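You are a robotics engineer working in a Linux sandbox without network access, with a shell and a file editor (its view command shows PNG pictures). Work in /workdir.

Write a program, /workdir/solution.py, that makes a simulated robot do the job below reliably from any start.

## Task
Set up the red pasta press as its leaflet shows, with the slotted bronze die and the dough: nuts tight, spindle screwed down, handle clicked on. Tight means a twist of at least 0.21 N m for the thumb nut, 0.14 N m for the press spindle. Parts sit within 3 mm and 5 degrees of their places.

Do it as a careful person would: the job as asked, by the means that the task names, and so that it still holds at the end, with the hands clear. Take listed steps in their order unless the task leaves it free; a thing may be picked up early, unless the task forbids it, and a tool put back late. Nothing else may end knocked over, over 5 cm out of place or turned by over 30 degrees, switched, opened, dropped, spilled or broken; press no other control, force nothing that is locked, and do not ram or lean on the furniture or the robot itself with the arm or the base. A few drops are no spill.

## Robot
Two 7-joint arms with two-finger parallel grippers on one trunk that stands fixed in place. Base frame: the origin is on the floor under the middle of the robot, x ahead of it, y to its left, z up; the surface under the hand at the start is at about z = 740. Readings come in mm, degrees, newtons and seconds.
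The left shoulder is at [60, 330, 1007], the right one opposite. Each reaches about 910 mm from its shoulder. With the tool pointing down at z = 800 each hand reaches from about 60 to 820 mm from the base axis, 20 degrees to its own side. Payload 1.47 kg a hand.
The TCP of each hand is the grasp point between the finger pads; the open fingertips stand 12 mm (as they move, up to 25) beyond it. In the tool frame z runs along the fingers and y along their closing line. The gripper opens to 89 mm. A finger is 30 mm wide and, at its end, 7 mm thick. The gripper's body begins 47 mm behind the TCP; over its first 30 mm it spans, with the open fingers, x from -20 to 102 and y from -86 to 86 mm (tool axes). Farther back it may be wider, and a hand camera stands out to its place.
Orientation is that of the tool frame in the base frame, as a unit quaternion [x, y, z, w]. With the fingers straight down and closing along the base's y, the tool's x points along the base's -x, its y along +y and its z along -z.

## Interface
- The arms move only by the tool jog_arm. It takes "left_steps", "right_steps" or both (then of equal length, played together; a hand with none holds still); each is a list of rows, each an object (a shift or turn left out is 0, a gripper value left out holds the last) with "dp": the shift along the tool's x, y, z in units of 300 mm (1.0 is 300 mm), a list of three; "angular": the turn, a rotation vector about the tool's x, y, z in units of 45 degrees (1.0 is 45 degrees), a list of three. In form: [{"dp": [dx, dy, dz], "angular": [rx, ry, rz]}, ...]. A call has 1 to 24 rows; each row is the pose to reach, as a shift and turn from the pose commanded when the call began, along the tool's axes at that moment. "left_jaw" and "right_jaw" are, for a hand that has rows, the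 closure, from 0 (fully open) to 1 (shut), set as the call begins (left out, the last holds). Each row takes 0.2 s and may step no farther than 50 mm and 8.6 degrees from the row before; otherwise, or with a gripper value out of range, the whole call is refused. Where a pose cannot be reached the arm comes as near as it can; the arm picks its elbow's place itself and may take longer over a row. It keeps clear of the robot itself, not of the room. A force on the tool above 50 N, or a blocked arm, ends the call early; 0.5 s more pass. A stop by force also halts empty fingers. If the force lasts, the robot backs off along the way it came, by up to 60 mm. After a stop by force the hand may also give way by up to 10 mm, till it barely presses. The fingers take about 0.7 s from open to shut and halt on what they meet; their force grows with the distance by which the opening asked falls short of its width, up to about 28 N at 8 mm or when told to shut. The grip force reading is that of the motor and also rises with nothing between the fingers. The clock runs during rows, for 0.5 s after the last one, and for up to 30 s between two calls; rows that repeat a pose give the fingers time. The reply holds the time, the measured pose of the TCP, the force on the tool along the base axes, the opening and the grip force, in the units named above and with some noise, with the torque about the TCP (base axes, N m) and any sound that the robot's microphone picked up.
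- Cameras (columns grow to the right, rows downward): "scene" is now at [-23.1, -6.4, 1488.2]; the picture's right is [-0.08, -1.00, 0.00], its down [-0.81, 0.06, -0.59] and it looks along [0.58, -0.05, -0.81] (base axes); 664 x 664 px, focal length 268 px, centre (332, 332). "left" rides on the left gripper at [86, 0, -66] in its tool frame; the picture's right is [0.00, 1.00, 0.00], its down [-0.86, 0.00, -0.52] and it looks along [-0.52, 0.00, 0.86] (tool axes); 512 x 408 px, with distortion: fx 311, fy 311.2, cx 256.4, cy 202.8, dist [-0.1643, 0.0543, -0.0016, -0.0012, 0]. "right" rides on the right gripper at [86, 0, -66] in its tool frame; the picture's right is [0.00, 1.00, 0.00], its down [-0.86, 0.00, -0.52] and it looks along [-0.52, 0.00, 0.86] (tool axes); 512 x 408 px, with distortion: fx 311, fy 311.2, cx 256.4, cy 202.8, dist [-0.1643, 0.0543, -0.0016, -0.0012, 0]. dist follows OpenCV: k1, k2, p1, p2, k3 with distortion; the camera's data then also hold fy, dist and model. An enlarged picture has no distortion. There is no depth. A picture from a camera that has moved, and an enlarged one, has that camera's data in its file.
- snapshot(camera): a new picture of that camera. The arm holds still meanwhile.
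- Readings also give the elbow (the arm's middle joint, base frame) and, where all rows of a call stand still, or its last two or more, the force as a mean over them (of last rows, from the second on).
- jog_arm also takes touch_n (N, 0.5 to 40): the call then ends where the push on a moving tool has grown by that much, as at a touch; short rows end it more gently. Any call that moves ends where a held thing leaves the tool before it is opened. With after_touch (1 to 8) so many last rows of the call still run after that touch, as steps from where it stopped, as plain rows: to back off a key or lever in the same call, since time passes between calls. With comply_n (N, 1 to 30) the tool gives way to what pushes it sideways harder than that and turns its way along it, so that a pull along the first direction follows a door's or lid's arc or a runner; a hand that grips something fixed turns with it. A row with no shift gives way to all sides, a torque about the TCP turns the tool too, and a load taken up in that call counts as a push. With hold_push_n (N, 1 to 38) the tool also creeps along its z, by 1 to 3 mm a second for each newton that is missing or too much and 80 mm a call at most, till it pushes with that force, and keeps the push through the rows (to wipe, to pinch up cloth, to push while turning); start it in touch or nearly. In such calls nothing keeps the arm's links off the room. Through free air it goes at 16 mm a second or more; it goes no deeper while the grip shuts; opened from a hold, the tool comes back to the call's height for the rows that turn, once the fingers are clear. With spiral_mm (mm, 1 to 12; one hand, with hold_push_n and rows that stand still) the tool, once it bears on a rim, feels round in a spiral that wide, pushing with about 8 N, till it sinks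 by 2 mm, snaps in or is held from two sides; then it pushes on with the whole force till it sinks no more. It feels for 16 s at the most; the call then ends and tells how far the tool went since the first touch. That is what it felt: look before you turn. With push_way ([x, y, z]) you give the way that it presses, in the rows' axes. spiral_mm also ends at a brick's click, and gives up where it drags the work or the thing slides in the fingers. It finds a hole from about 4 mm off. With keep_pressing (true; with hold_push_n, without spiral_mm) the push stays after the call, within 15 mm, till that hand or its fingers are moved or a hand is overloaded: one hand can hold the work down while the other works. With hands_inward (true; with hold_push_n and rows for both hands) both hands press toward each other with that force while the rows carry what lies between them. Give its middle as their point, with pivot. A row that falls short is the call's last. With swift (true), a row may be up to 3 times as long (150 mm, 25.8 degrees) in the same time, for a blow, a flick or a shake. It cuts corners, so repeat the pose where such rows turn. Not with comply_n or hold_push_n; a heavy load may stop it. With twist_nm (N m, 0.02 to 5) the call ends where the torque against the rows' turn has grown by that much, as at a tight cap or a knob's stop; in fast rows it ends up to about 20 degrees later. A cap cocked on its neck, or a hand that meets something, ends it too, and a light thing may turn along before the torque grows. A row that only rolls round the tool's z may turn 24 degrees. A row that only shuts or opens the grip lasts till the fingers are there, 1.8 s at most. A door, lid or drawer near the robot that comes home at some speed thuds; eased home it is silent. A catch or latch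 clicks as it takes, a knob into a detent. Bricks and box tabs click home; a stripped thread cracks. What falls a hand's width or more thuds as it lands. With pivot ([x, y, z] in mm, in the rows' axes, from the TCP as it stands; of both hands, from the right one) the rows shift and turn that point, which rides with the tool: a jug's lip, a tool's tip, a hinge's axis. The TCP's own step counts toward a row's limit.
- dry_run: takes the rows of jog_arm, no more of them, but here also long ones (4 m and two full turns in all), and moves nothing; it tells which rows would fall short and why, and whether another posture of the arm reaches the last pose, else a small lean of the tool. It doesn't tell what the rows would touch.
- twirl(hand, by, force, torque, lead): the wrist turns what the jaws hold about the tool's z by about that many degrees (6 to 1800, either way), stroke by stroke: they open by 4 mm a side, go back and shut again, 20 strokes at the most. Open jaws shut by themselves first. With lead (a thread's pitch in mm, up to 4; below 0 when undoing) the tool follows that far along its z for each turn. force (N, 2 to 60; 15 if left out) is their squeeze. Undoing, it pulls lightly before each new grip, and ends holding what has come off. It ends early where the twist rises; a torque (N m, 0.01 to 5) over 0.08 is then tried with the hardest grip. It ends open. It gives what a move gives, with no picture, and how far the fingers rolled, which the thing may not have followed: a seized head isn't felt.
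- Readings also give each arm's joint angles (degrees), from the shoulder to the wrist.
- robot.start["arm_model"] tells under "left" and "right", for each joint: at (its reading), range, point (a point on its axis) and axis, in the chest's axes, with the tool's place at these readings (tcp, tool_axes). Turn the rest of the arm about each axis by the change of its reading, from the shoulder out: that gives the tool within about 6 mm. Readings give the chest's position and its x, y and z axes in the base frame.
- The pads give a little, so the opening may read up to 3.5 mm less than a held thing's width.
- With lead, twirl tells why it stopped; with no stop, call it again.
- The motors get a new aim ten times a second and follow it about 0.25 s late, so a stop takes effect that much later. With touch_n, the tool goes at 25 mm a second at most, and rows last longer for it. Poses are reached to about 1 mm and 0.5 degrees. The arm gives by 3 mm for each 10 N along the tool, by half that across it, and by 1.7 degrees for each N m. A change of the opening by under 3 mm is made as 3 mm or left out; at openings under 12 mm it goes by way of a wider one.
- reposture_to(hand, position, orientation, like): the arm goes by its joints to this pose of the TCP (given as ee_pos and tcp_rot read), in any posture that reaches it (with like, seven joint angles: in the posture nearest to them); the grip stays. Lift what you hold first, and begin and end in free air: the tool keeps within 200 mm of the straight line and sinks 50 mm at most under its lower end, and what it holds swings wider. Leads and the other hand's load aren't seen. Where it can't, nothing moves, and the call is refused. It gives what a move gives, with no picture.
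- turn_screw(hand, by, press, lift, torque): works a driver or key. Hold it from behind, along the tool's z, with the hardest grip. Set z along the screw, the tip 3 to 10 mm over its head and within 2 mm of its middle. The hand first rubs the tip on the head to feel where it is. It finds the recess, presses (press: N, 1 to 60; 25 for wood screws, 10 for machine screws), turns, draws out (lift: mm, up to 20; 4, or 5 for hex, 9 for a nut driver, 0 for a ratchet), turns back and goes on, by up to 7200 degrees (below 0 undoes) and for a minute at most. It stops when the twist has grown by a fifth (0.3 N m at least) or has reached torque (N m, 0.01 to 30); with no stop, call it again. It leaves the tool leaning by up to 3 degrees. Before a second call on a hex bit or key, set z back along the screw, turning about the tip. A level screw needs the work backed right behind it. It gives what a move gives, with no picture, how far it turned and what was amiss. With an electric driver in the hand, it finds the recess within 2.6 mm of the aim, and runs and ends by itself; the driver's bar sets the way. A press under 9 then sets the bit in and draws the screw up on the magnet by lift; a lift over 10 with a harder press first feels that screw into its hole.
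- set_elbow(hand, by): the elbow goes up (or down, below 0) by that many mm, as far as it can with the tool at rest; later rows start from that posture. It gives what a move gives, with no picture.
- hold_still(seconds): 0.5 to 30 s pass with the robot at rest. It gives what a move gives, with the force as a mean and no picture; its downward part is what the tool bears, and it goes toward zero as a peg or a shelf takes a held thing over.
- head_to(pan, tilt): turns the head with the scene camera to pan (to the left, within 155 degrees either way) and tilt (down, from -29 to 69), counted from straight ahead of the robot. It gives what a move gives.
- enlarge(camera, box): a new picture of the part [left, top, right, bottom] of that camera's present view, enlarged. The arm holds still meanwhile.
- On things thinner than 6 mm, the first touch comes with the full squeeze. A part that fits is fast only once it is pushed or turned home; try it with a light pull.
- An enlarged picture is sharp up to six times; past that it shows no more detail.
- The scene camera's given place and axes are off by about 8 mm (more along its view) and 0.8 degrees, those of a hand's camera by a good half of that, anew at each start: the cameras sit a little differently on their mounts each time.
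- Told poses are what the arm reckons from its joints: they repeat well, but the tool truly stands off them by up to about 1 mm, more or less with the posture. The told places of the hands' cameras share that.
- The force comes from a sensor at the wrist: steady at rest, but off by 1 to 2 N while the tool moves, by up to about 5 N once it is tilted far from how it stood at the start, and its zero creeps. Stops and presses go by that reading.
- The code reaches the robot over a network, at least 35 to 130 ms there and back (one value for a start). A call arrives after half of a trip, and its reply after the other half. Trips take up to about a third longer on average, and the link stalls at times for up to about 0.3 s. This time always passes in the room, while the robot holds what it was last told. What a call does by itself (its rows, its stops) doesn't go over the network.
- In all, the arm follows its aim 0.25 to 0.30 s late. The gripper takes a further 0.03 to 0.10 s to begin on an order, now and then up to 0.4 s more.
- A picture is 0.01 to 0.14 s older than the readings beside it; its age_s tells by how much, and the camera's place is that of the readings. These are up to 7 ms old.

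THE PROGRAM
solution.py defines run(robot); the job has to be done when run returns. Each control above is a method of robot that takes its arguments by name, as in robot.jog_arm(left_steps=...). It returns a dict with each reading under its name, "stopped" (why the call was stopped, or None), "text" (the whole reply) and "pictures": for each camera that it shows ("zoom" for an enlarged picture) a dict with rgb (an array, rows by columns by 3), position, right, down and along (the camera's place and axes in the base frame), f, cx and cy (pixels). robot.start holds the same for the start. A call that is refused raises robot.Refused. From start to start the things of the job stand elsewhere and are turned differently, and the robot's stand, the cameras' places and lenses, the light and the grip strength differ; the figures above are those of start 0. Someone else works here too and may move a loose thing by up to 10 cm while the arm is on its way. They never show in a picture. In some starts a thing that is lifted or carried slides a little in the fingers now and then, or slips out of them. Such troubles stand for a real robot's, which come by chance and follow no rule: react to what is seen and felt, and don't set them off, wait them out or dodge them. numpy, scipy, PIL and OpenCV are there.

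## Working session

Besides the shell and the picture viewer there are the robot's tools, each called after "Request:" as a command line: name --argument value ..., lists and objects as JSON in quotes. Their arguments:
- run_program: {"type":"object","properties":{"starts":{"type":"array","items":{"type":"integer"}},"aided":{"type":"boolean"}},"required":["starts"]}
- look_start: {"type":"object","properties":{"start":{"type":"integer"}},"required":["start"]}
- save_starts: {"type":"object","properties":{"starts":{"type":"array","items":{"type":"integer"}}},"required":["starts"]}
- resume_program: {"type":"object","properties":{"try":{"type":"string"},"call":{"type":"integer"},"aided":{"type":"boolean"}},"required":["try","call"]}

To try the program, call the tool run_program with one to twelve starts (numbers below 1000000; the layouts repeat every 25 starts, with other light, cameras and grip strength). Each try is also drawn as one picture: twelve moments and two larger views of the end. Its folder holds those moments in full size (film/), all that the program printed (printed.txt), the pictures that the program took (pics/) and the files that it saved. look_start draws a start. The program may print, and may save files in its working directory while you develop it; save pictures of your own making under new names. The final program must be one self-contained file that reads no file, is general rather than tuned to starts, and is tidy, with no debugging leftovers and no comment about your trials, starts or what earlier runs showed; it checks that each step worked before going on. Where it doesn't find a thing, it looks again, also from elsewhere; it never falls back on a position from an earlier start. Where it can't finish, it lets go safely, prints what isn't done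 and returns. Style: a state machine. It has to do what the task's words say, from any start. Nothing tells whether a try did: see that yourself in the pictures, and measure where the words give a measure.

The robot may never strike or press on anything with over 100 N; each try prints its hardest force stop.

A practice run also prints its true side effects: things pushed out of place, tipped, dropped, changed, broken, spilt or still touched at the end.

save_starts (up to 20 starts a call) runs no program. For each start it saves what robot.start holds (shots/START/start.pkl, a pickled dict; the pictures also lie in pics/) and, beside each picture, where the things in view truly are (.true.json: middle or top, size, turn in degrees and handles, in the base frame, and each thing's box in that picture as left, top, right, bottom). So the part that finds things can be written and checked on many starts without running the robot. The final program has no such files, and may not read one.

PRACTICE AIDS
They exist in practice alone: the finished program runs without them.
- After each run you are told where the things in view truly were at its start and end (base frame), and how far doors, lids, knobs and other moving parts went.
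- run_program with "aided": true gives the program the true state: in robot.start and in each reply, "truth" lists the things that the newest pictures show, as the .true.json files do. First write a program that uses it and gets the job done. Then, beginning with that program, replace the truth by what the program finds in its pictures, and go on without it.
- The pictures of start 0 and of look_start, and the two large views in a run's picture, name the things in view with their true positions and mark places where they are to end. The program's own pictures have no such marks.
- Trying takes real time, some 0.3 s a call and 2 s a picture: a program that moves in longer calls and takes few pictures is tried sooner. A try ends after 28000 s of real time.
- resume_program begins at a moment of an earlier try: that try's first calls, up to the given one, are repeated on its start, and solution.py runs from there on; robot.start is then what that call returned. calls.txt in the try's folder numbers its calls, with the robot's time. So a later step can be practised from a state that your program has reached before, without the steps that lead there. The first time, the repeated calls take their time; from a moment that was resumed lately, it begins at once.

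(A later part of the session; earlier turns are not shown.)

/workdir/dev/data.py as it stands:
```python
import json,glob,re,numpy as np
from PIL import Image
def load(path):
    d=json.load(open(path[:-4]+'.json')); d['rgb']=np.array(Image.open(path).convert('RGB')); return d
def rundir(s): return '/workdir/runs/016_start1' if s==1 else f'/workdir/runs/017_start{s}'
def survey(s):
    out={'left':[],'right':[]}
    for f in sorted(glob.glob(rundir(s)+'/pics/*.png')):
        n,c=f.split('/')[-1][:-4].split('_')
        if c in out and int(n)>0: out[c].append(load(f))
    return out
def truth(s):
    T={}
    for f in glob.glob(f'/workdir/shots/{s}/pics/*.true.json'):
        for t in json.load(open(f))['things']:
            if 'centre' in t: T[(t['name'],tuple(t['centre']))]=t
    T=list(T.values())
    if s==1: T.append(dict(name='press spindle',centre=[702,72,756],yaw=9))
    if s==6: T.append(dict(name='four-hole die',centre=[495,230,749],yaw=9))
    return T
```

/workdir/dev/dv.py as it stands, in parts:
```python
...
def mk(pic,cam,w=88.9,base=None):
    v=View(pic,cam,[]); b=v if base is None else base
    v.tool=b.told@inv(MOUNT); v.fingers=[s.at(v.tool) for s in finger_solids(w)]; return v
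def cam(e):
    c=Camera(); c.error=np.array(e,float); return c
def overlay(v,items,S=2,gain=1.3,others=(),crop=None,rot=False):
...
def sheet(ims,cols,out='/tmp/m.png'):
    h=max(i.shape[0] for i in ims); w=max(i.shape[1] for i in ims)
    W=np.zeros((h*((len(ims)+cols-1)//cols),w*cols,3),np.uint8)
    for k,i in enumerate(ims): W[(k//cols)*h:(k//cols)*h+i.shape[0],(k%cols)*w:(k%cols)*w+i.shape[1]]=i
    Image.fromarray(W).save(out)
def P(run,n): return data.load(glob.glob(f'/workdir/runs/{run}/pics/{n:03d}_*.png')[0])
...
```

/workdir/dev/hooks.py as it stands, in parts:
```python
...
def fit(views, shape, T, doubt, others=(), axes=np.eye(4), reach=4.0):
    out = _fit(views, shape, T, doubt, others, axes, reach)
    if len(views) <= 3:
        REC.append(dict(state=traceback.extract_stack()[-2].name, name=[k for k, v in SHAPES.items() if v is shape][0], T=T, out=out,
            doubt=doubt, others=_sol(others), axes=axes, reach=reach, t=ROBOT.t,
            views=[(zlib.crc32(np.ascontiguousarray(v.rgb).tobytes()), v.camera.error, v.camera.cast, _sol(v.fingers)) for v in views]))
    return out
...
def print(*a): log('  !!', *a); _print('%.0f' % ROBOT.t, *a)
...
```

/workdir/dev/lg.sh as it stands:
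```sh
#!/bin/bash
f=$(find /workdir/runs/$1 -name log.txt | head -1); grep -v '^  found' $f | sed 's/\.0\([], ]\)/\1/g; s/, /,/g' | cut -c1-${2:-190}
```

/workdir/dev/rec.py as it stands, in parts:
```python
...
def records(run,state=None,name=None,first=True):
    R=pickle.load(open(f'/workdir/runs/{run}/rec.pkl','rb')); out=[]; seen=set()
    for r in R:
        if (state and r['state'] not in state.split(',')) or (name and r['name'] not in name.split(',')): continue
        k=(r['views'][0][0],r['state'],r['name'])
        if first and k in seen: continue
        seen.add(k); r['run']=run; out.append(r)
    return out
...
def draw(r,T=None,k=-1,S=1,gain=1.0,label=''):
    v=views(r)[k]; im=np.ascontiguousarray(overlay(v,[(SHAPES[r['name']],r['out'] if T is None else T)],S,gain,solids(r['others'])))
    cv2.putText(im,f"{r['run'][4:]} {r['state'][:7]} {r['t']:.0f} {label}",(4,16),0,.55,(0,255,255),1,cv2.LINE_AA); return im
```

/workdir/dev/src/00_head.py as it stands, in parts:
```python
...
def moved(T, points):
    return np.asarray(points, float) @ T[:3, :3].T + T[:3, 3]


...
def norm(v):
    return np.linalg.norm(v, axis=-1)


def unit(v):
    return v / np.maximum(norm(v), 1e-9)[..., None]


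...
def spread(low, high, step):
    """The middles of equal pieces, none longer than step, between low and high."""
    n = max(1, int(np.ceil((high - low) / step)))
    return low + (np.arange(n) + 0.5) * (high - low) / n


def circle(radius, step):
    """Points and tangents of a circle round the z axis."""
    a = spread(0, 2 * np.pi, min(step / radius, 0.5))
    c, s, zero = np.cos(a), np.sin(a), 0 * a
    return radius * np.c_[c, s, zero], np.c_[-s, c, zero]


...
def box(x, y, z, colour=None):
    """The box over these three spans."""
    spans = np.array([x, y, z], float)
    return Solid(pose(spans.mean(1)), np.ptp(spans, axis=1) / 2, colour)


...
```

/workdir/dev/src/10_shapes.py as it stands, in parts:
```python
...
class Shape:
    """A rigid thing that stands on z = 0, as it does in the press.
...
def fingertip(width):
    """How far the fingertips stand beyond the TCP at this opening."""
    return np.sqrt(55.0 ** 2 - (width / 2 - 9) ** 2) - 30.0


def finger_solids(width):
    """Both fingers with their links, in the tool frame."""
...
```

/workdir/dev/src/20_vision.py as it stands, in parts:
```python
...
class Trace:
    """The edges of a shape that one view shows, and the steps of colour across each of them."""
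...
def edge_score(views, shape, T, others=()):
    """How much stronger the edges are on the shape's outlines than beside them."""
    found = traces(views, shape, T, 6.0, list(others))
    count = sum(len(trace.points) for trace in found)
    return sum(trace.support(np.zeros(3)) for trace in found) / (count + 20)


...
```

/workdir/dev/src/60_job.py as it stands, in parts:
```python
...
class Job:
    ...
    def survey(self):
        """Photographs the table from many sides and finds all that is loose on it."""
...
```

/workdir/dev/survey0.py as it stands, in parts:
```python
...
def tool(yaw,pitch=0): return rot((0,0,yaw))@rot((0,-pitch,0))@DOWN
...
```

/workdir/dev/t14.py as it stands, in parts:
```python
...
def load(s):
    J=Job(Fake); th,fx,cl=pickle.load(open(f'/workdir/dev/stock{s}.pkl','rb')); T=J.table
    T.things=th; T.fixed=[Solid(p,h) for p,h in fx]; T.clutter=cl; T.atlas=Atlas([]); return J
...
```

View /tmp/m.png

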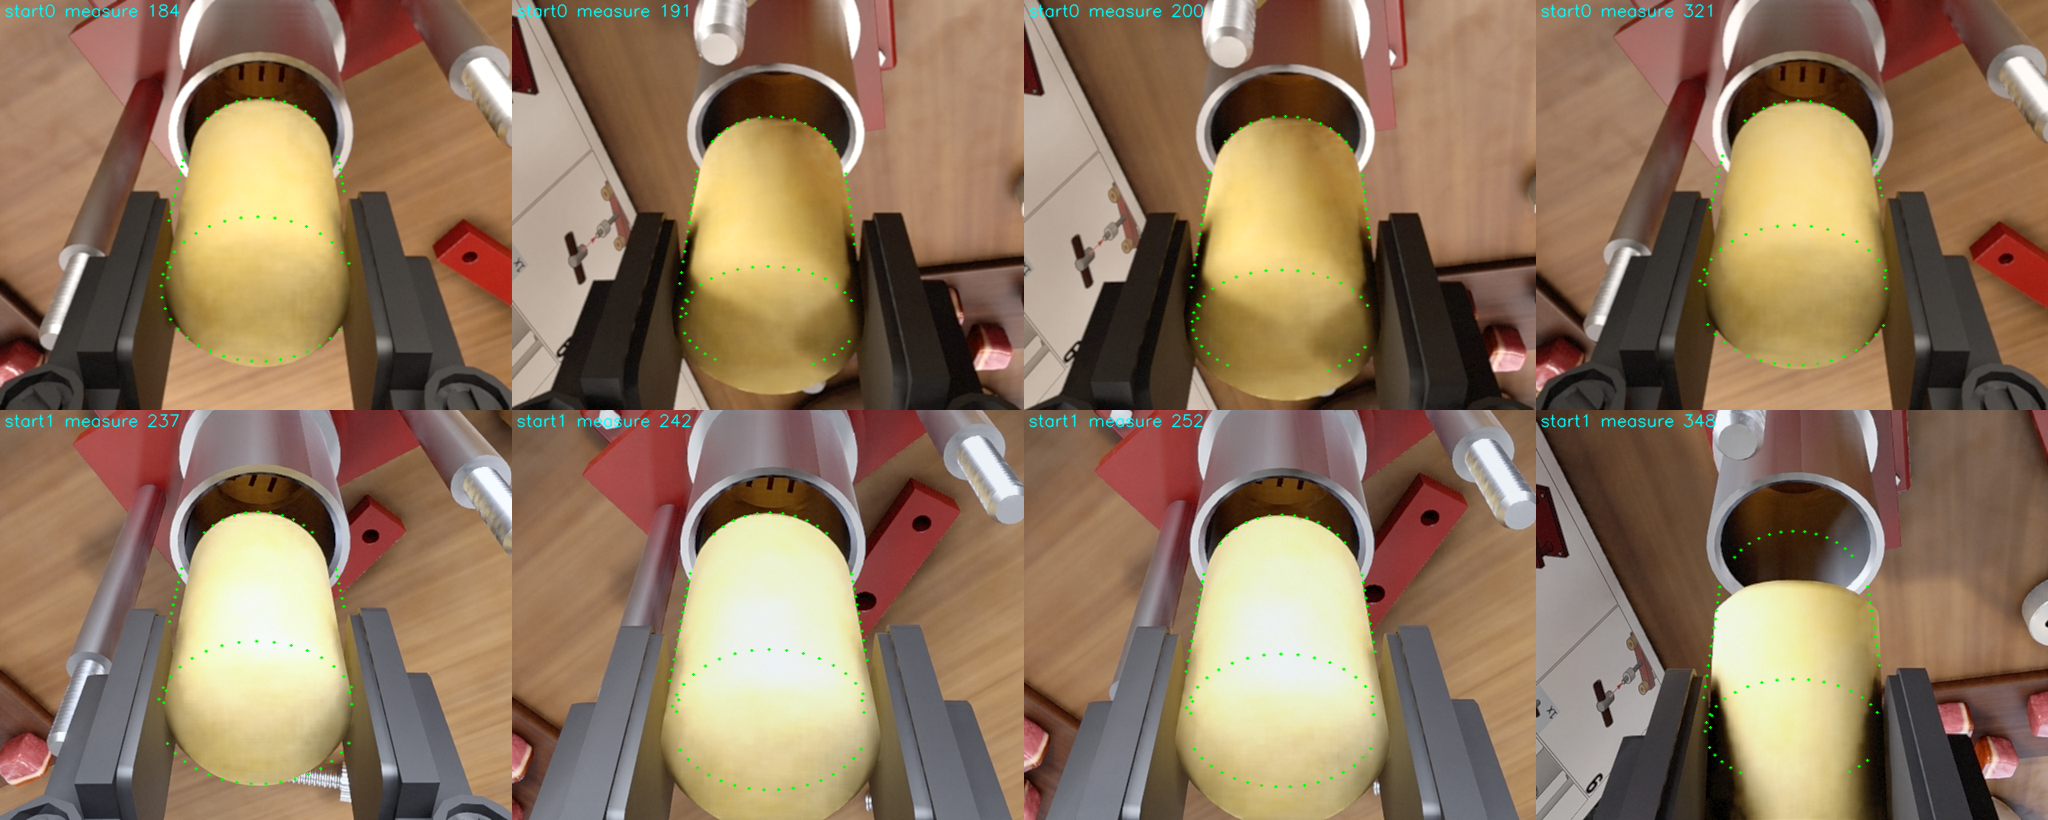

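```bash
cd /workdir; for s in 4 5 7; do echo "=== $s"; dev/lg.sh 019_start$s 260 | grep -v -E 'fasten|choose|make_room|^[0-9.]* (seat|check|fetch)' | cut -c1-230; done
```

```text
=== 4
0 survey die  [call 0]
  cameras [-3.56,-5.44,-2.38,0.08,-0.12,-0.56] [-4.36,5.93,0.7,0.11,-0.28,-0.34] [690.88,-9.61,740] 90.17
   plan die left seat cost 0.5 0.9 4.3 w 50 66 66 [676,182,771,6,-5,51] [691,-7,845,-8,-0,270]
   look 0.39 [0.93,-1.3,-0] [-0,-0,-0]
   grasp 0.5 w 48.6 28 [0.5,-0.3,0.1]
   in hand 0.22 [-0.34,0.22,0.91] [-0.07,-0.15,0.01] w 48.6 [0.2,0.3,-2.4]
   seat (0,0) [-1.81,-1.62] True short -1.07 [0.2,0.3,-1.6]
   check 0.32 [-1.9,-0.9,-0] -0.0
   plan barrel left seat cost 0 0.6 0.68 w 50 66 66 [753,184,799,-4,-7,150] [689,-9,881,-8,-3,110]
   look 0.18 [0.68,-0.23,-0] [0,-0,0.01]
   grasp 0.39 w 48.6 26.9 [-0.7,0,0.6]
   in hand 0.17 [-10.2,0.06,5.8] [0.22,-1.04,0.03] w 48.6 [0,0.2,-2.7]
160.9 rethink barrel  [call 67]
   in hand 0.13 [0.85,0.19,-0.61] [-0.16,0.05,-0.03] w 48.6 [0.1,-0.1,-2.4]
   seat (0,0) [0.36,0.45] True short 3.58 [-0.1,-0.1,-2.1]
   in hand 0.15 [-0.66,0.26,0.53] [-0.24,-0.82,-0.04] w 48.6 [0,0.1,-2.6]
   seat (1.2,0) [0.29,1.04] True short 2.68 [0,0.2,-1.9]
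   in hand 0.14 [-0.28,0.11,0.06] [-0.16,-1.08,-0.03] w 48.6 [0.2,0.1,-2.6]
   seat (-1.2,0) [0.53,-0.18] True short 2.7 [0.1,0.1,-1.5]
   in hand 0.14 [0.33,0.18,0.16] [-0.07,-0.93,-0.02] w 48.6 [0.2,0,-2.6]
   seat (0,1.2) [1,-0.37] True short 2.69 [0.2,0.2,-1.6]
   in hand 0.14 [-0.05,-0,0.16] [-0.03,-0.21,-0.01] w 48.6 [0,0.2,-2.4]
   seat (0,-1.2) [0.82,-0.05] True short 2.13 [0.1,0.2,-1.6]
   check 0.01 [-2.24,4.08,-0] 0.0
  !! barrel: it does not sit right
211.8 recover barrel  [call 108]
214.5 survey barrel  [call 110]
  in press 0.01 [-0.96,-2.56,8.97] [-0.01,0,1]
  !! barrel: it is not to be seen
272.6 recover barrel  [call 141]
305.2 survey barrel  [call 143]
  in press 0.01 [4.7,0.67,-3.23] [-0.01,0.01,1]
   plan handle right put_down cost 0.52 2.51 0.05 w 26 33 42 [735,-198,795,-0,-0,258] [438,56,769,-0,0,240]
   look 0.24 [0.05,0.06,-0] [-0,0,-0.45]
   grasp 0.43 w 25.9 28.1 [-0.4,0.5,0.2]
414.6 put_down handle  [call 183]
   in hand 0.23 [-1.52,1.04,3.83] [0.02,0.19,0.08] w 25.9 [0.3,0.5,-0.4]
  !! barrel: no hand can get at it
433.9 recover barrel  [call 193]
438.2 survey barrel  [call 195]
   text: ['t: 441.6','right hand out of reach,approached as far as the arm can: row 14 (row 14: joint 1 at its end (1 is at the shoulder); short by 6 mm and 0 degrees)',"right joints allow a turn about the tool's z of: [170,-180]"
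  !! barrel: the arm fell short
441.6 give_up barrel  [call 196]
  !! Not done: barrel,dough,piston,bridge,first nut,second nut,spindle,handle
=== 5
0 survey die  [call 0]
  cameras [1.56,-4.4,-0.09,0.25,-0.27,-0.03] [-0.51,-1.6,5.6,0.46,-0.28,0.24] [640.55,-58.6,740] 90.04
   plan die left seat cost 0 0 1.67 w 50 66 66 [388,-37,770,-0,0,131] [641,-59,844,0,0,120]
   look 0.37 [0.26,0.12,0] [0,0,0]
   grasp 0.56 w 48.8 27.4 [0,0.9,0.4]
   in hand 0.16 [-15.64,-0.07,1.66] [-0.02,-34.58,-0.01] w 48.8 [-0.2,0.7,-2.6]
117.7 rethink die  [call 45]
  !! die: it has shifted in the fingers
117.7 recover die  [call 45]
119.3 put_down die  [call 46]
   in hand 0.16 [3.9,0.01,-4.34] [0,-2.95,0] w 48.8 [-0.4,0.6,-2.9]
   plan die left seat cost 0 0.01 1.67 w 50 66 66 [362,10,770,0,0,130] [641,-59,844,0,0,120]
   look -0.01 [3.51,6.68,0] [0,-0,0]
  !! die: it is not where it was
175.3 recover die  [call 62]
178.3 survey die  [call 64]
  in press 0 [-1.44,0.56,-8.07] [0.14,0.01,0.99]
   plan die left seat cost 0.17 0.02 1.67 w 50 66 66 [372,27,770,-0,0,141] [641,-59,844,0,0,120]
   look 0.4 [-0.01,0.18,-0] [0,0,0]
   grasp 0.5 w 48.3 28 [-0.4,0,0]
   in hand 0.2 [2.61,-0.79,3.99] [-0.19,1.4,0] w 47.7 [-0.3,0,-2.8]
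295.1 rethink die  [call 108]
   in hand 0.3 [-3.44,-0.65,2.93] [-0,-1.34,-0] w 47.7 [-0.2,0.2,-2.7]
299.3 rethink die  [call 111]
   in hand 0.31 [0.25,-0.31,0.24] [0.05,-0.09,0] w 47.7 [0.2,0.1,-2.4]
   seat (0,0) [0.51,-0.05] True short -0.46 [-0.2,0,-2]
   check 0.35 [0.82,-0.42,0] 0.0
   plan barrel left seat cost 0 0.01 1 w 50 66 66 [710,77,799,0,-0,160] [641,-59,881,0,0,130]
   look 0.25 [0.02,-0.17,-0] [-0,-0,0.01]
   grasp 1.1 w 48.3 27.7 [-0.9,0,0.4]
   in hand 0.16 [1.68,-0.11,-4.14] [0.37,-0.47,0] w 48.3 [-0.2,0,-2.9]
335.4 rethink barrel  [call 134]
   in hand 0.17 [-0.17,-0.19,0.46] [0.17,-0.16,0] w 48.3 [0.1,0,-3]
   seat (0,0) [0.12,0.04] True short 4 [-0.4,-0.6,-1.8]
   in hand 0.17 [-0.46,-0.26,0.14] [0.14,-0.56,0] w 48.3 [-0.4,0.1,-3.2]
   seat (1.2,0) [-0.1,0.94] True short 4.06 [0.6,-0.8,-2.4]
   in hand 0.19 [-1.82,-0.35,3.63] [-0.05,1.26,-0] w 48.3 [-0.1,0,-3.2]
   seat (-1.2,0) [0.12,0.83] True short 0.49 [0.2,0,-2.2]
   check 0.26 [0.39,0.32,-0] 0.01
   plan dough right seat cost 0 0 0.02 w 39 55 55 [573,97,796,0,-0,221] [642,-59,924,-0,0,210]
   look 0.24 [0.13,1.22,-0] [-0,0,-0]
   text: ['t: 386.0',"right joints allow a turn about the tool's z of: [200,-160]",'stopped in row 4 (right hand): the held thing left the tool; the commanded pose is now the measured one']
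   grasp 0.85 w 33.9 2.1 [0.1,-0.4,-0.3]
  !! dough: the fingers did not shut on it
391.2 recover dough  [call 172]
394 survey dough  [call 174]
  in press 0 [-1.03,-0.31,47.45] [0.05,0.02,1]
   plan dough right seat cost 0 0 0.02 w 39 55 55 [573,98,796,0,-0,221] [642,-59,924,-0,0,210]
   look 0.17 [-0.04,1.66,-0] [-0,0,-0]
   text: ['t: 503.5',"right joints allow a turn about the tool's z of: [200,-180]",'stopped in row 4 (right hand): the held thing left the tool; the commanded pose is now the measured one']
   text: ['t: 504.6',"right joints allow a turn about the tool's z of: [200,-180]",'stopped in row 4 (right hand): the held thing left the tool; the commanded pose is now the measured one']
  !! dough: stopped in row 4 (right hand): the held thing left the tool; the commanded pose is now the measured one
504.6 recover dough  [call 215]
507.4 survey dough  [call 217]
  in press 0 [-3.24,-0.19,62.77] [0.02,-0.01,1]
   plan dough right seat cost 0.52 0 0.02 w 39 55 55 [573,99,796,0,-0,221] [642,-59,924,-0,0,210]
   text: ['t: 610.2','right hand out of reach,approached as far as the arm can: row 15 (row 15: joint 1 at its end (1 is at the shoulder); short by 7 mm and 3 degrees)',"right joints allow a turn about the tool's z of: [120,-230]"
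  !! dough: the arm fell short
610.2 recover dough  [call 251]
613 survey dough  [call 253]
   text: ['t: 613.8','right hand out of reach,approached as far as the arm can: row 1 (row 1: joint 1 at its end (1 is at the shoulder); short by 40 mm and 0 degrees)',"right joints allow a turn about the tool's z of: [120,-230]"]
  !! dough: the arm fell short
613.8 give_up dough  [call 254]
  !! Not done: dough,piston,bridge,first nut,second nut,spindle,handle
=== 7
0 survey die  [call 0]
  cameras [1.53,3.41,-3.94,0.49,-0.2,0.4] [-1.14,0.62,-5.88,-0.53,-0.22,0.17] [639.76,-58.93,740] 89.96
   plan die left seat cost 0 0.24 1.67 w 50 66 66 [577,156,770,0,-0,91] [640,-59,844,0,0,120]
   look 0.35 [-0.3,-0.69,0] [0,0,-0]
   grasp 0.47 w 48.8 27.3 [0.6,-0.2,-0.3]
   text: ['t: 116.2',"left joints allow a turn about the tool's z of: [100,-280]",'stopped in row 17 (left hand): the held thing left the tool; the commanded pose is now the measured one']
  !! die: stopped in row 17 (left hand): the held thing left the tool; the commanded pose is now the measured one
116.2 recover die  [call 42]
119.1 survey die  [call 44]
  in press 0 [-0.81,0.27,-8.04] [0.13,-0,0.99]
   plan die right seat cost 0 0.16 1.7 w 50 66 66 [571,158,770,0,-0,271] [640,-59,844,-0,0,240]
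   look 0.37 [-1.5,-0.15,0] [-0,-0,-0]
   grasp 0.4 w 48.8 27.7 [-0.7,-0.5,1]
   in hand 0.17 [2.27,-0.49,0.08] [0.1,0.81,-0] w 47.9 [-0.1,0.2,-2.1]
   seat (0,0) [-0.28,0.36] True short 7.39 [0.3,0.4,-1.6]
   in hand 0.15 [0.92,-0.45,-1.46] [-0.07,0.01,0] w 47.9 [0,0.2,-2.3]
   seat (1.2,0) [-0.51,0.54] True short 9.03 [1,0.3,-0.8]
   in hand 0.27 [-3.68,-1.04,3.54] [-0.15,-2.33,-0] w 47.9 [0.2,0.2,-2.1]
245.4 rethink die  [call 100]
   in hand 0.26 [0.18,0.92,-1.56] [0.11,0.98,0] w 47.9 [0,0.1,-2]
   seat (0,0) [-0.03,-0.31] True short 4.19 [3.3,-1,-2.4]
   in hand 0.29 [-1.44,0.51,1.88] [0.07,-2.09,0] w 47.9 [0,0,-2.1]
   seat (1.2,0) [-0.02,-0.21] True short 4.55 [0.8,-0.5,-1.4]
   in hand 0.3 [-0.12,0.3,-0.17] [0.06,-0.06,0] w 47.9 [0,0.3,-1.9]
   seat (-1.2,0) [-0,-0.32] True short 0.83 [-0.2,0.5,-1.2]
   check 0.34 [0.43,-0.62,0] -0.0
   plan barrel right seat cost 0 0.91 0.08 w 50 66 66 [626,55,799,-0,0,251] [640,-60,881,-0,0,230]
   look 0.26 [-1.08,0.61,-0] [0,-0,0]
   grasp 0.75 w 48.8 28 [-0.7,-0.2,1.1]
   in hand 0.17 [-0.76,-1.08,1.16] [0.24,0.95,-0] w 48.8 [0.1,-0.1,-2]
   seat (0,0) [-0.41,0.96] True short -0.94 [-0.1,-0.3,-1]
   check 0.29 [-0.65,1.42,-0] 0.0
   plan dough left seat cost 0 0.54 0.56 w 39 55 55 [706,111,796,-3,-8,160] [638,-57,924,-5,-6,140]
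   look 0.26 [-0.86,-0.39,-0] [0,0,0]
   grasp 0.69 w 34.9 2.6 [1.1,-0.2,1.2]
   in hand 0.16 [0.11,-0.12,1.42] [-0.06,-0.93,-0.01] w 34.9 [0.3,0.1,-0.8]
   seat (0,0) [0.65,-0.18] False short 0.27 [0.5,-0.2,-1.2]
   check 0.14 [2.57,-1.13,0] 0.0
   plan piston right seat cost 0 0 0.02 w 20 36 36 [498,-167,783,0,0,201] [640,-58,925,-0,0,210]
   look 0.41 [0.13,-0.11,0] [-0,0,0]
   grasp 0.6 w 19.6 28 [0.2,0.2,1]
   in hand 0.19 [2.49,-0.65,-3.83] [0.04,-0.78,0] w 19.6 [0.1,0.1,0.3]
383.6 rethink piston  [call 181]
  !! piston: it has shifted in the fingers
383.6 recover piston  [call 181]
385.1 put_down piston  [call 182]
   in hand 0.36 [-2.12,-0.89,4.57] [0.05,1.18,-0] w 19.6 [-0.2,0,0.3]
   plan piston right seat cost 0 0 0.02 w 20 36 36 [384,54,783,-0,0,230] [640,-58,925,-0,0,210]
   look 0.42 [0.39,0.8,0] [-0,0,-0]
   grasp 0.52 w 19.6 28.1 [0,0,1]
   in hand 0.28 [-1.14,-1.56,0.78] [-0,0.74,-0] w 19.6 [0,0,0.2]
   seat (0,0) [0.17,-0.24] True short -0.95 [-0.7,-0.3,0.3]
   check 0.34 [0.64,0.33,0] 0.0
   plan bridge right seat cost 0 0.05 0.22 w 28 44 44 [434,-60,767,0,0,200] [640,-59,942,-0,0,270]
   look 0.38 [0.39,-0.53,-0] [0,-0,-0.14]
   grasp 0.39 w 28.1 27.5 [-0.4,-0.1,0.8]
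   text: ['t: 449.2',"right joints allow a turn about the tool's z of: [160,-190]",'stopped in row 11 (right hand): the held thing left the tool; the commanded pose is now the measured one']
  !! bridge: stopped in row 11 (right hand): the held thing left the tool; the commanded pose is now the measured one
449.2 recover bridge  [call 220]
452.1 survey bridge  [call 222]
  in press 0.02 [-1.88,-0.04,11.25] [0.07,0.02,1]
  !! bridge: no hand can get at it
518.2 recover bridge  [call 255]
550.9 survey bridge  [call 257]
  in press 0.01 [0.38,-0.35,8.86] [-0.01,0.03,1]
  !! bridge: no hand can get at it
615.6 recover bridge  [call 289]
648.3 survey bridge  [call 291]
  in press 0.02 [0.8,-0.58,9.68] [-0.02,0.03,1]
  !! bridge: no hand can get at it
712.8 give_up bridge  [call 323]
  !! Not done: bridge,first nut,second nut,spindle,handle
```

```bash
cd /workdir/dev; export OMP_NUM_THREADS=1; cat > t19.py <<'E'
from rec import *
def R(s,n): return records(f'019_start{s}','measure_grip',n)
L=[R(4,'barrel')[0],R(5,'die')[0],R(5,'die')[2],R(5,'barrel')[0],R(7,'die')[0],R(7,'piston')[0],R(0,'first nut')[0],R(0,'piston')[0]]
sheet([draw(r,r['T'],label='believed') for r in L],4)
E
python3 t19.py
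```

```text
(no output)
```

View /tmp/m.png

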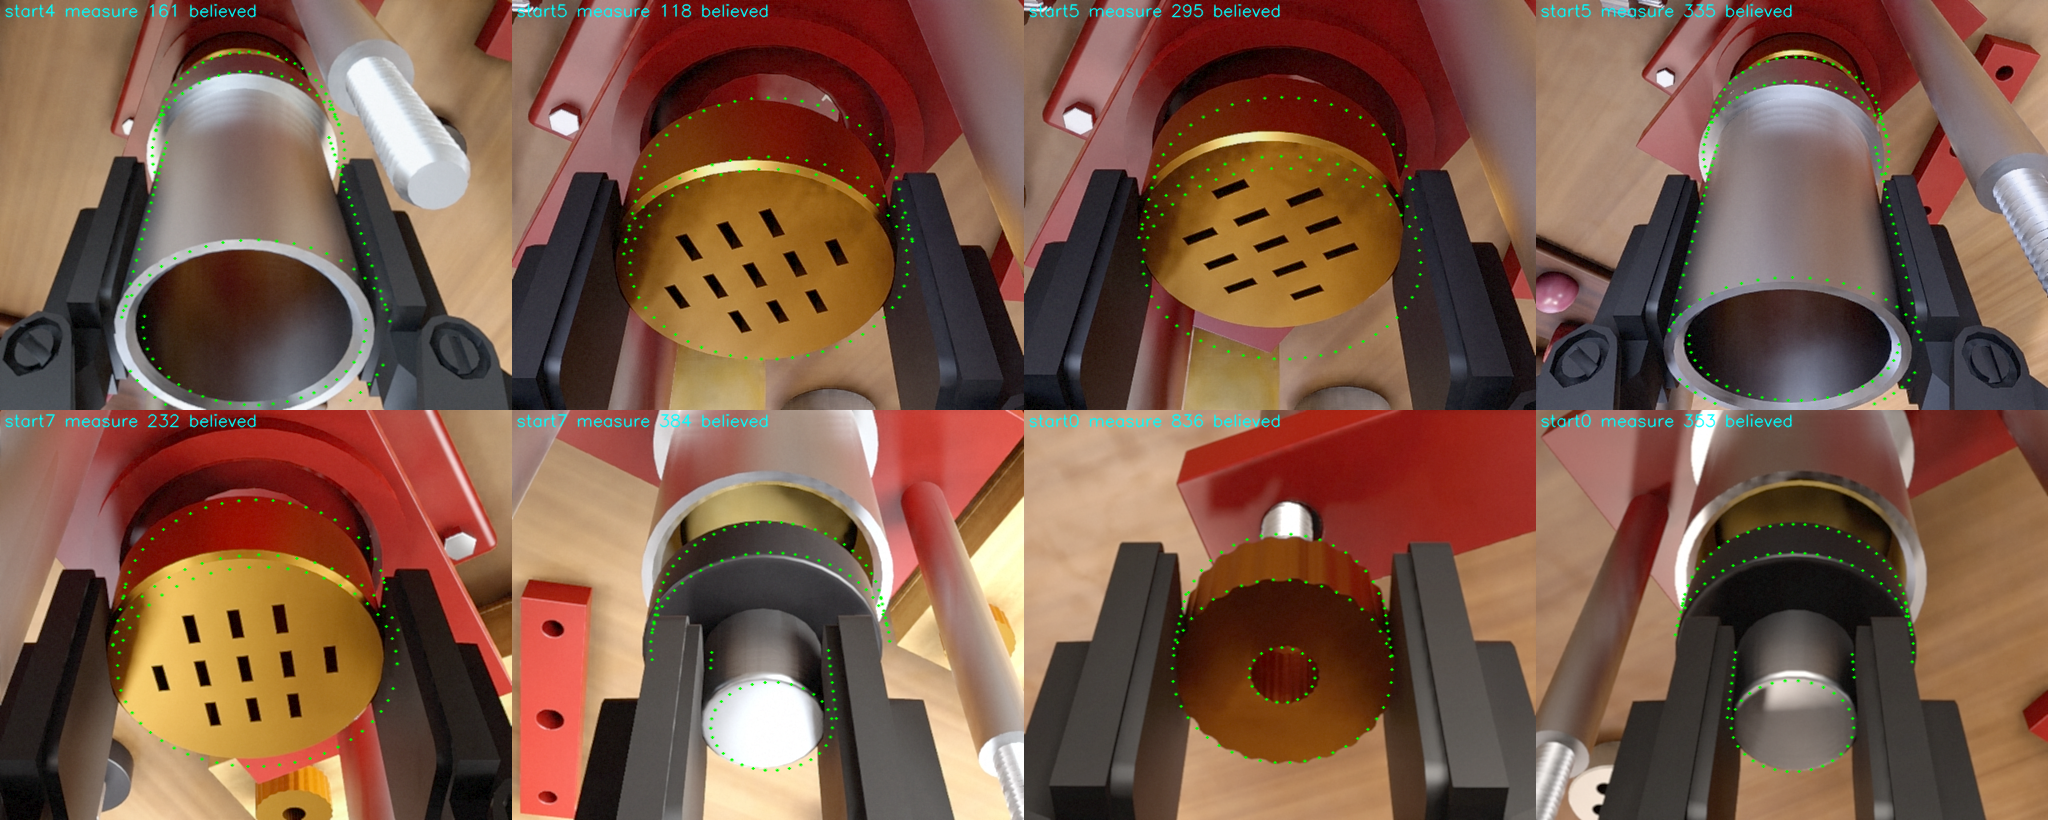

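```bash
cd /workdir/dev; export OMP_NUM_THREADS=1; cat > t20.py <<'E'
from dv import *
E=pickle.load(open('cal.pkl','rb')); ims=[]
for s,k in ((0,'left'),(5,'left')):
    S=data.survey(s)[k]; v=mk(S[0],cam(E[s][0][k])); 
    m=np.mean([p['rgb'] for p in S],0); v.rgb=np.clip(255*(m/255*1.6)**.6,0,255).astype(np.uint8)
    F=Shape(finger_solids(88.9)[:1]+finger_solids(88.9)[4:5]); v.fingers=[box((0,1),(0,1),(0,1))]
    im=cv2.resize(v.rgb,None,fx=4,fy=4,interpolation=cv2.INTER_CUBIC)
    t=Trace(v,F,v.tool,2,[])
    for u in (t.uv+.5)*4-.5: cv2.circle(im,(int(round(u[0]*8)),int(round(u[1]*8))),10,(0,255,0),-1,cv2.LINE_AA,3)
    ims.append(im[880:,:])
sheet(ims,1)
E
python3 t20.py
```

```text
(no output)
```

View /tmp/m.png

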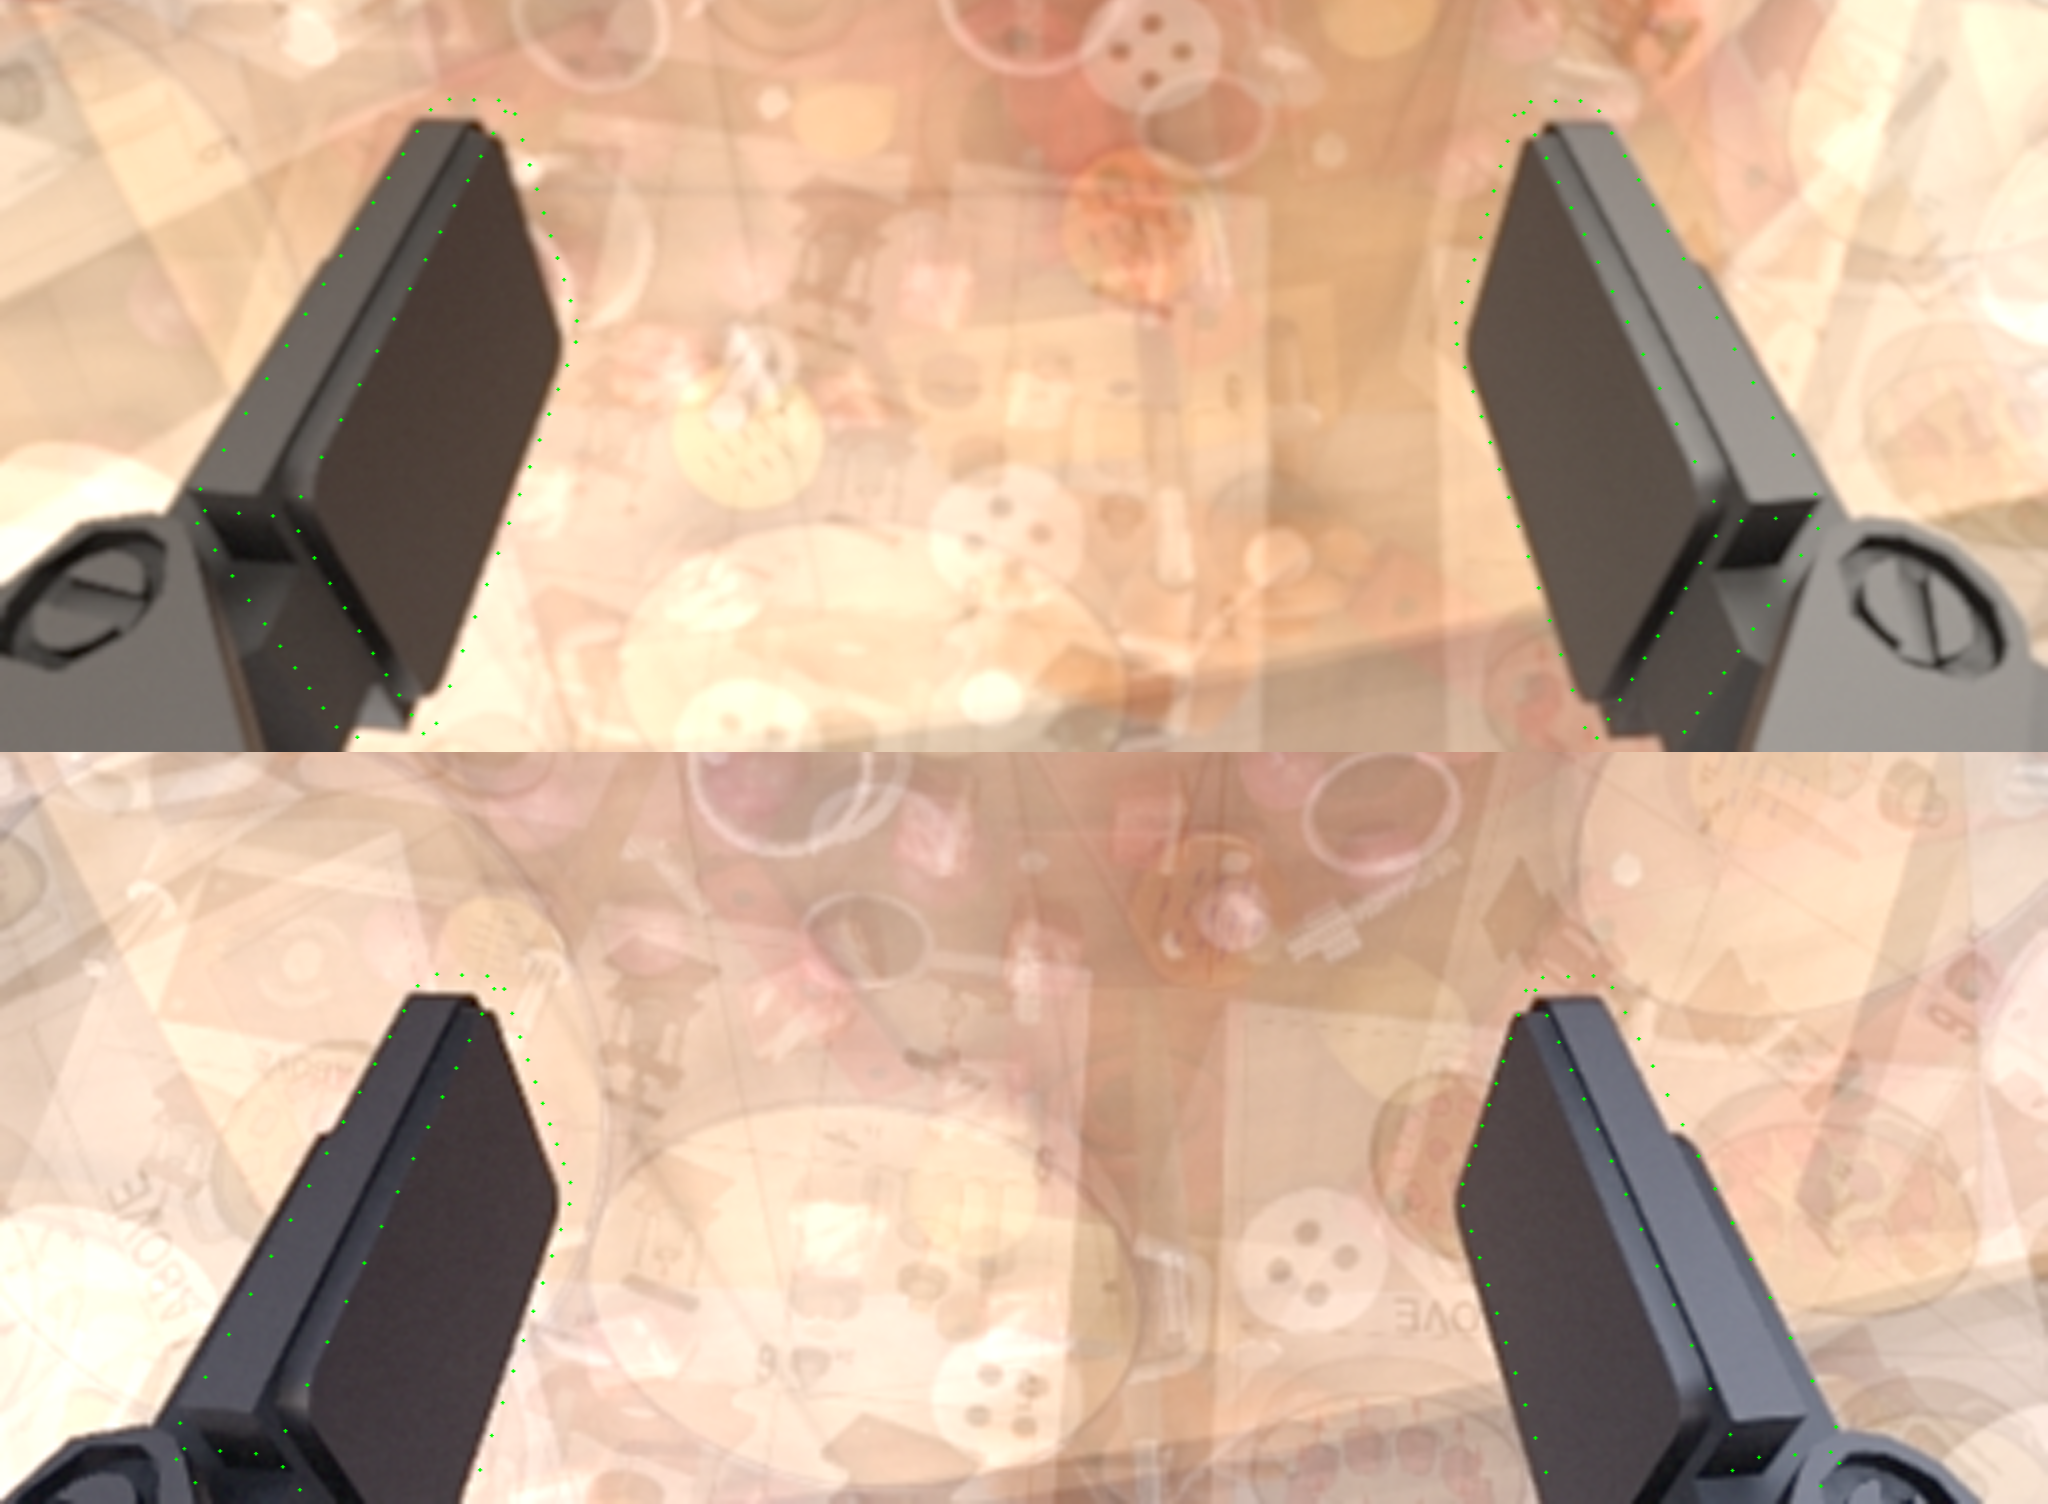

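```bash
cd /workdir/dev; export OMP_NUM_THREADS=1; cat > t21.py <<'E'
from dv import *
E=pickle.load(open('cal.pkl','rb'))
class Lines(Shape):
    def __init__(s,segs):
        s.solids=[box((500,501),(0,1),(0,1))]; s.step=1.5; P=[];Tn=[];K=[];U=[]
        tip=np.array([0,88.9/2,fingertip(88.9)])
        for k,(a,b) in enumerate(segs):
            a,b=np.array(a,float)+tip,np.array(b,float)+tip
            for m in (1,-1):
                for u in spread(0,1,1.5/norm(b-a)): P.append((a+u*(b-a))*(1,m,1)); Tn.append(unit(b-a)*(1,m,1)); K.append(k); U.append(u)
        s.points,s.tangents,s.K,s.U=map(np.array,(P,Tn,K,U))
segs=np.array([[(14,7.7,-2),(14,7.7,-11)],[(14,3,-1),(14,6.5,-1)],[(11,.5,-2),(-11,.5,-2)],[(-13.5,.5,-5),(-13.5,.5,-34)],[(9,12.5,-14),(9,12.5,-34)]],float)
free=[1,2,1,1,1]
V=[]
for s in range(13):
    for k,S in data.survey(s).items():
        v=mk(S[0],cam(E[s][0][k])); v.rgb=np.mean([p['rgb'] for p in S],0); v.fingers=[]; V.append(v)
def meas(v,L,T,reach):
    t=Trace(v,L,T,reach,[]); P=moved(T,L.points); idx=[int(np.argmin(norm(P-p))) for p in t.points]
    # silhouette: strongest step
    k=t.steps[:,1:-1].argmax(1)+1; r=np.arange(len(k)); b,p,a=t.steps[r,k-1],t.steps[r,k],t.steps[r,k+1]
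    return t,np.array(idx),t.offsets[k]+t.pitch*np.clip(.5*(b-a)/np.minimum(b-2*p+a,-1e-6),-1,1)
for it in range(4):
    L=Lines(segs); res=[[] for _ in segs]
    for v in V:
        t,idx,off=meas(v,L,v.tool,3.0)
        for k in range(len(segs)):
            m=L.K[idx]==k; sl=(t.slope@v.tool[:3,:3])[m,free[k]]*(np.sign(L.points[idx][m,1]) if free[k]==1 else 1)
            d=off[m]/sl; u=L.U[idx][m]; sg=np.sign(L.points[idx][m,1])
            res[k].append([np.mean([np.median(d[h&(sg==q)]) if (h&(sg==q)).any() else np.nan for q in (1,-1)]) for h in (u<.5,u>=.5)])
    for k in range(len(segs)):
        m=np.nanmedian(res[k],0); print(k,m,np.nanstd(res[k],0),end=' | '); segs[k,:,free[k]]+=m.mean()
        if it==3: print()
    print()
print(segs.tolist())
L=Lines(segs); ims=[]
for v in V[::3][:8]:
    Lm=L; Lm.middle=np.zeros(3); X=fit([v],L,v.tool,(3,3,3,.3,.3,.3),(),v.tool); print((X-v.tool)[:3,3]@v.tool[:3,:3],edge_score([v],L,X))
    ims.append(overlay(v,[(L,X)],2)[440:])
sheet(ims,2)
E
python3 t21.py 2>&1 | grep -v Warn
```

```text
0 [0.08 0.06] [0.94 0.93] | 1 [-0.35 -0.34] [0.75 0.6 ] | 2 [-0.52 -0.51] [0.57 0.57] | 3 [-0.97 -1.  ] [0.37 0.37] | 4 [0.06 0.1 ] [0.54 0.51] | 
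0 [-0.01  0.02] [0.93 0.91] | 1 [-0.07 -0.01] [0.57 0.53] | 2 [-0.01  0.  ] [0.57 0.57] | 3 [ 0.02 -0.03] [0.36 0.37] | 4 [-0.03  0.03] [0.53 0.51] | 
0 [-0.01  0.04] [0.93 0.84] | 1 [-0.04 -0.1 ] [0.57 0.55] | 2 [-0.01  0.01] [0.57 0.57] | 3 [ 0.03 -0.03] [0.36 0.37] | 4 [-0.03  0.03] [0.53 0.51] | 
0 [-0.03  0.03] [0.93 0.84] | 
1 [ 0.02 -0.04] [0.57 0.65] | 
2 [-0.    0.01] [0.57 0.57] | 
3 [ 0.03 -0.03] [0.36 0.37] | 
4 [-0.03  0.03] [0.53 0.51] | 

[[[14.0, 7.795935084007736, -2.0], [14.0, 7.795935084007736, -11.0]], [[14.0, 3.0, -1.4601999628556301], [14.0, 6.5, -1.4601999628556301]], [[11.0, -0.018332270585458634, -2.0], [-11.0, -0.018332270585458634, -2.0]], [[-13.5, -0.48705816252896184, -5.0], [-13.5, -0.48705816252896184, -34.0]], [[9.0, 12.574986048690967, -14.0], [9.0, 12.574986048690967, -34.0]]]
[ 0.77 -0.18 -1.35] 0.4396546
[ 0.48  0.21 -1.52] 0.36987427
[-0.    0.03  0.39] 0.3510167
[-1.36  0.14  2.26] 0.42062485
[ 0.5  -0.54 -0.58] 0.40915254
[ 0.98 -0.09 -0.39] 0.45977712
[-0.29 -0.07  0.2 ] 0.43936023
[ 0.04 -0.08  0.17] 0.43762285
```

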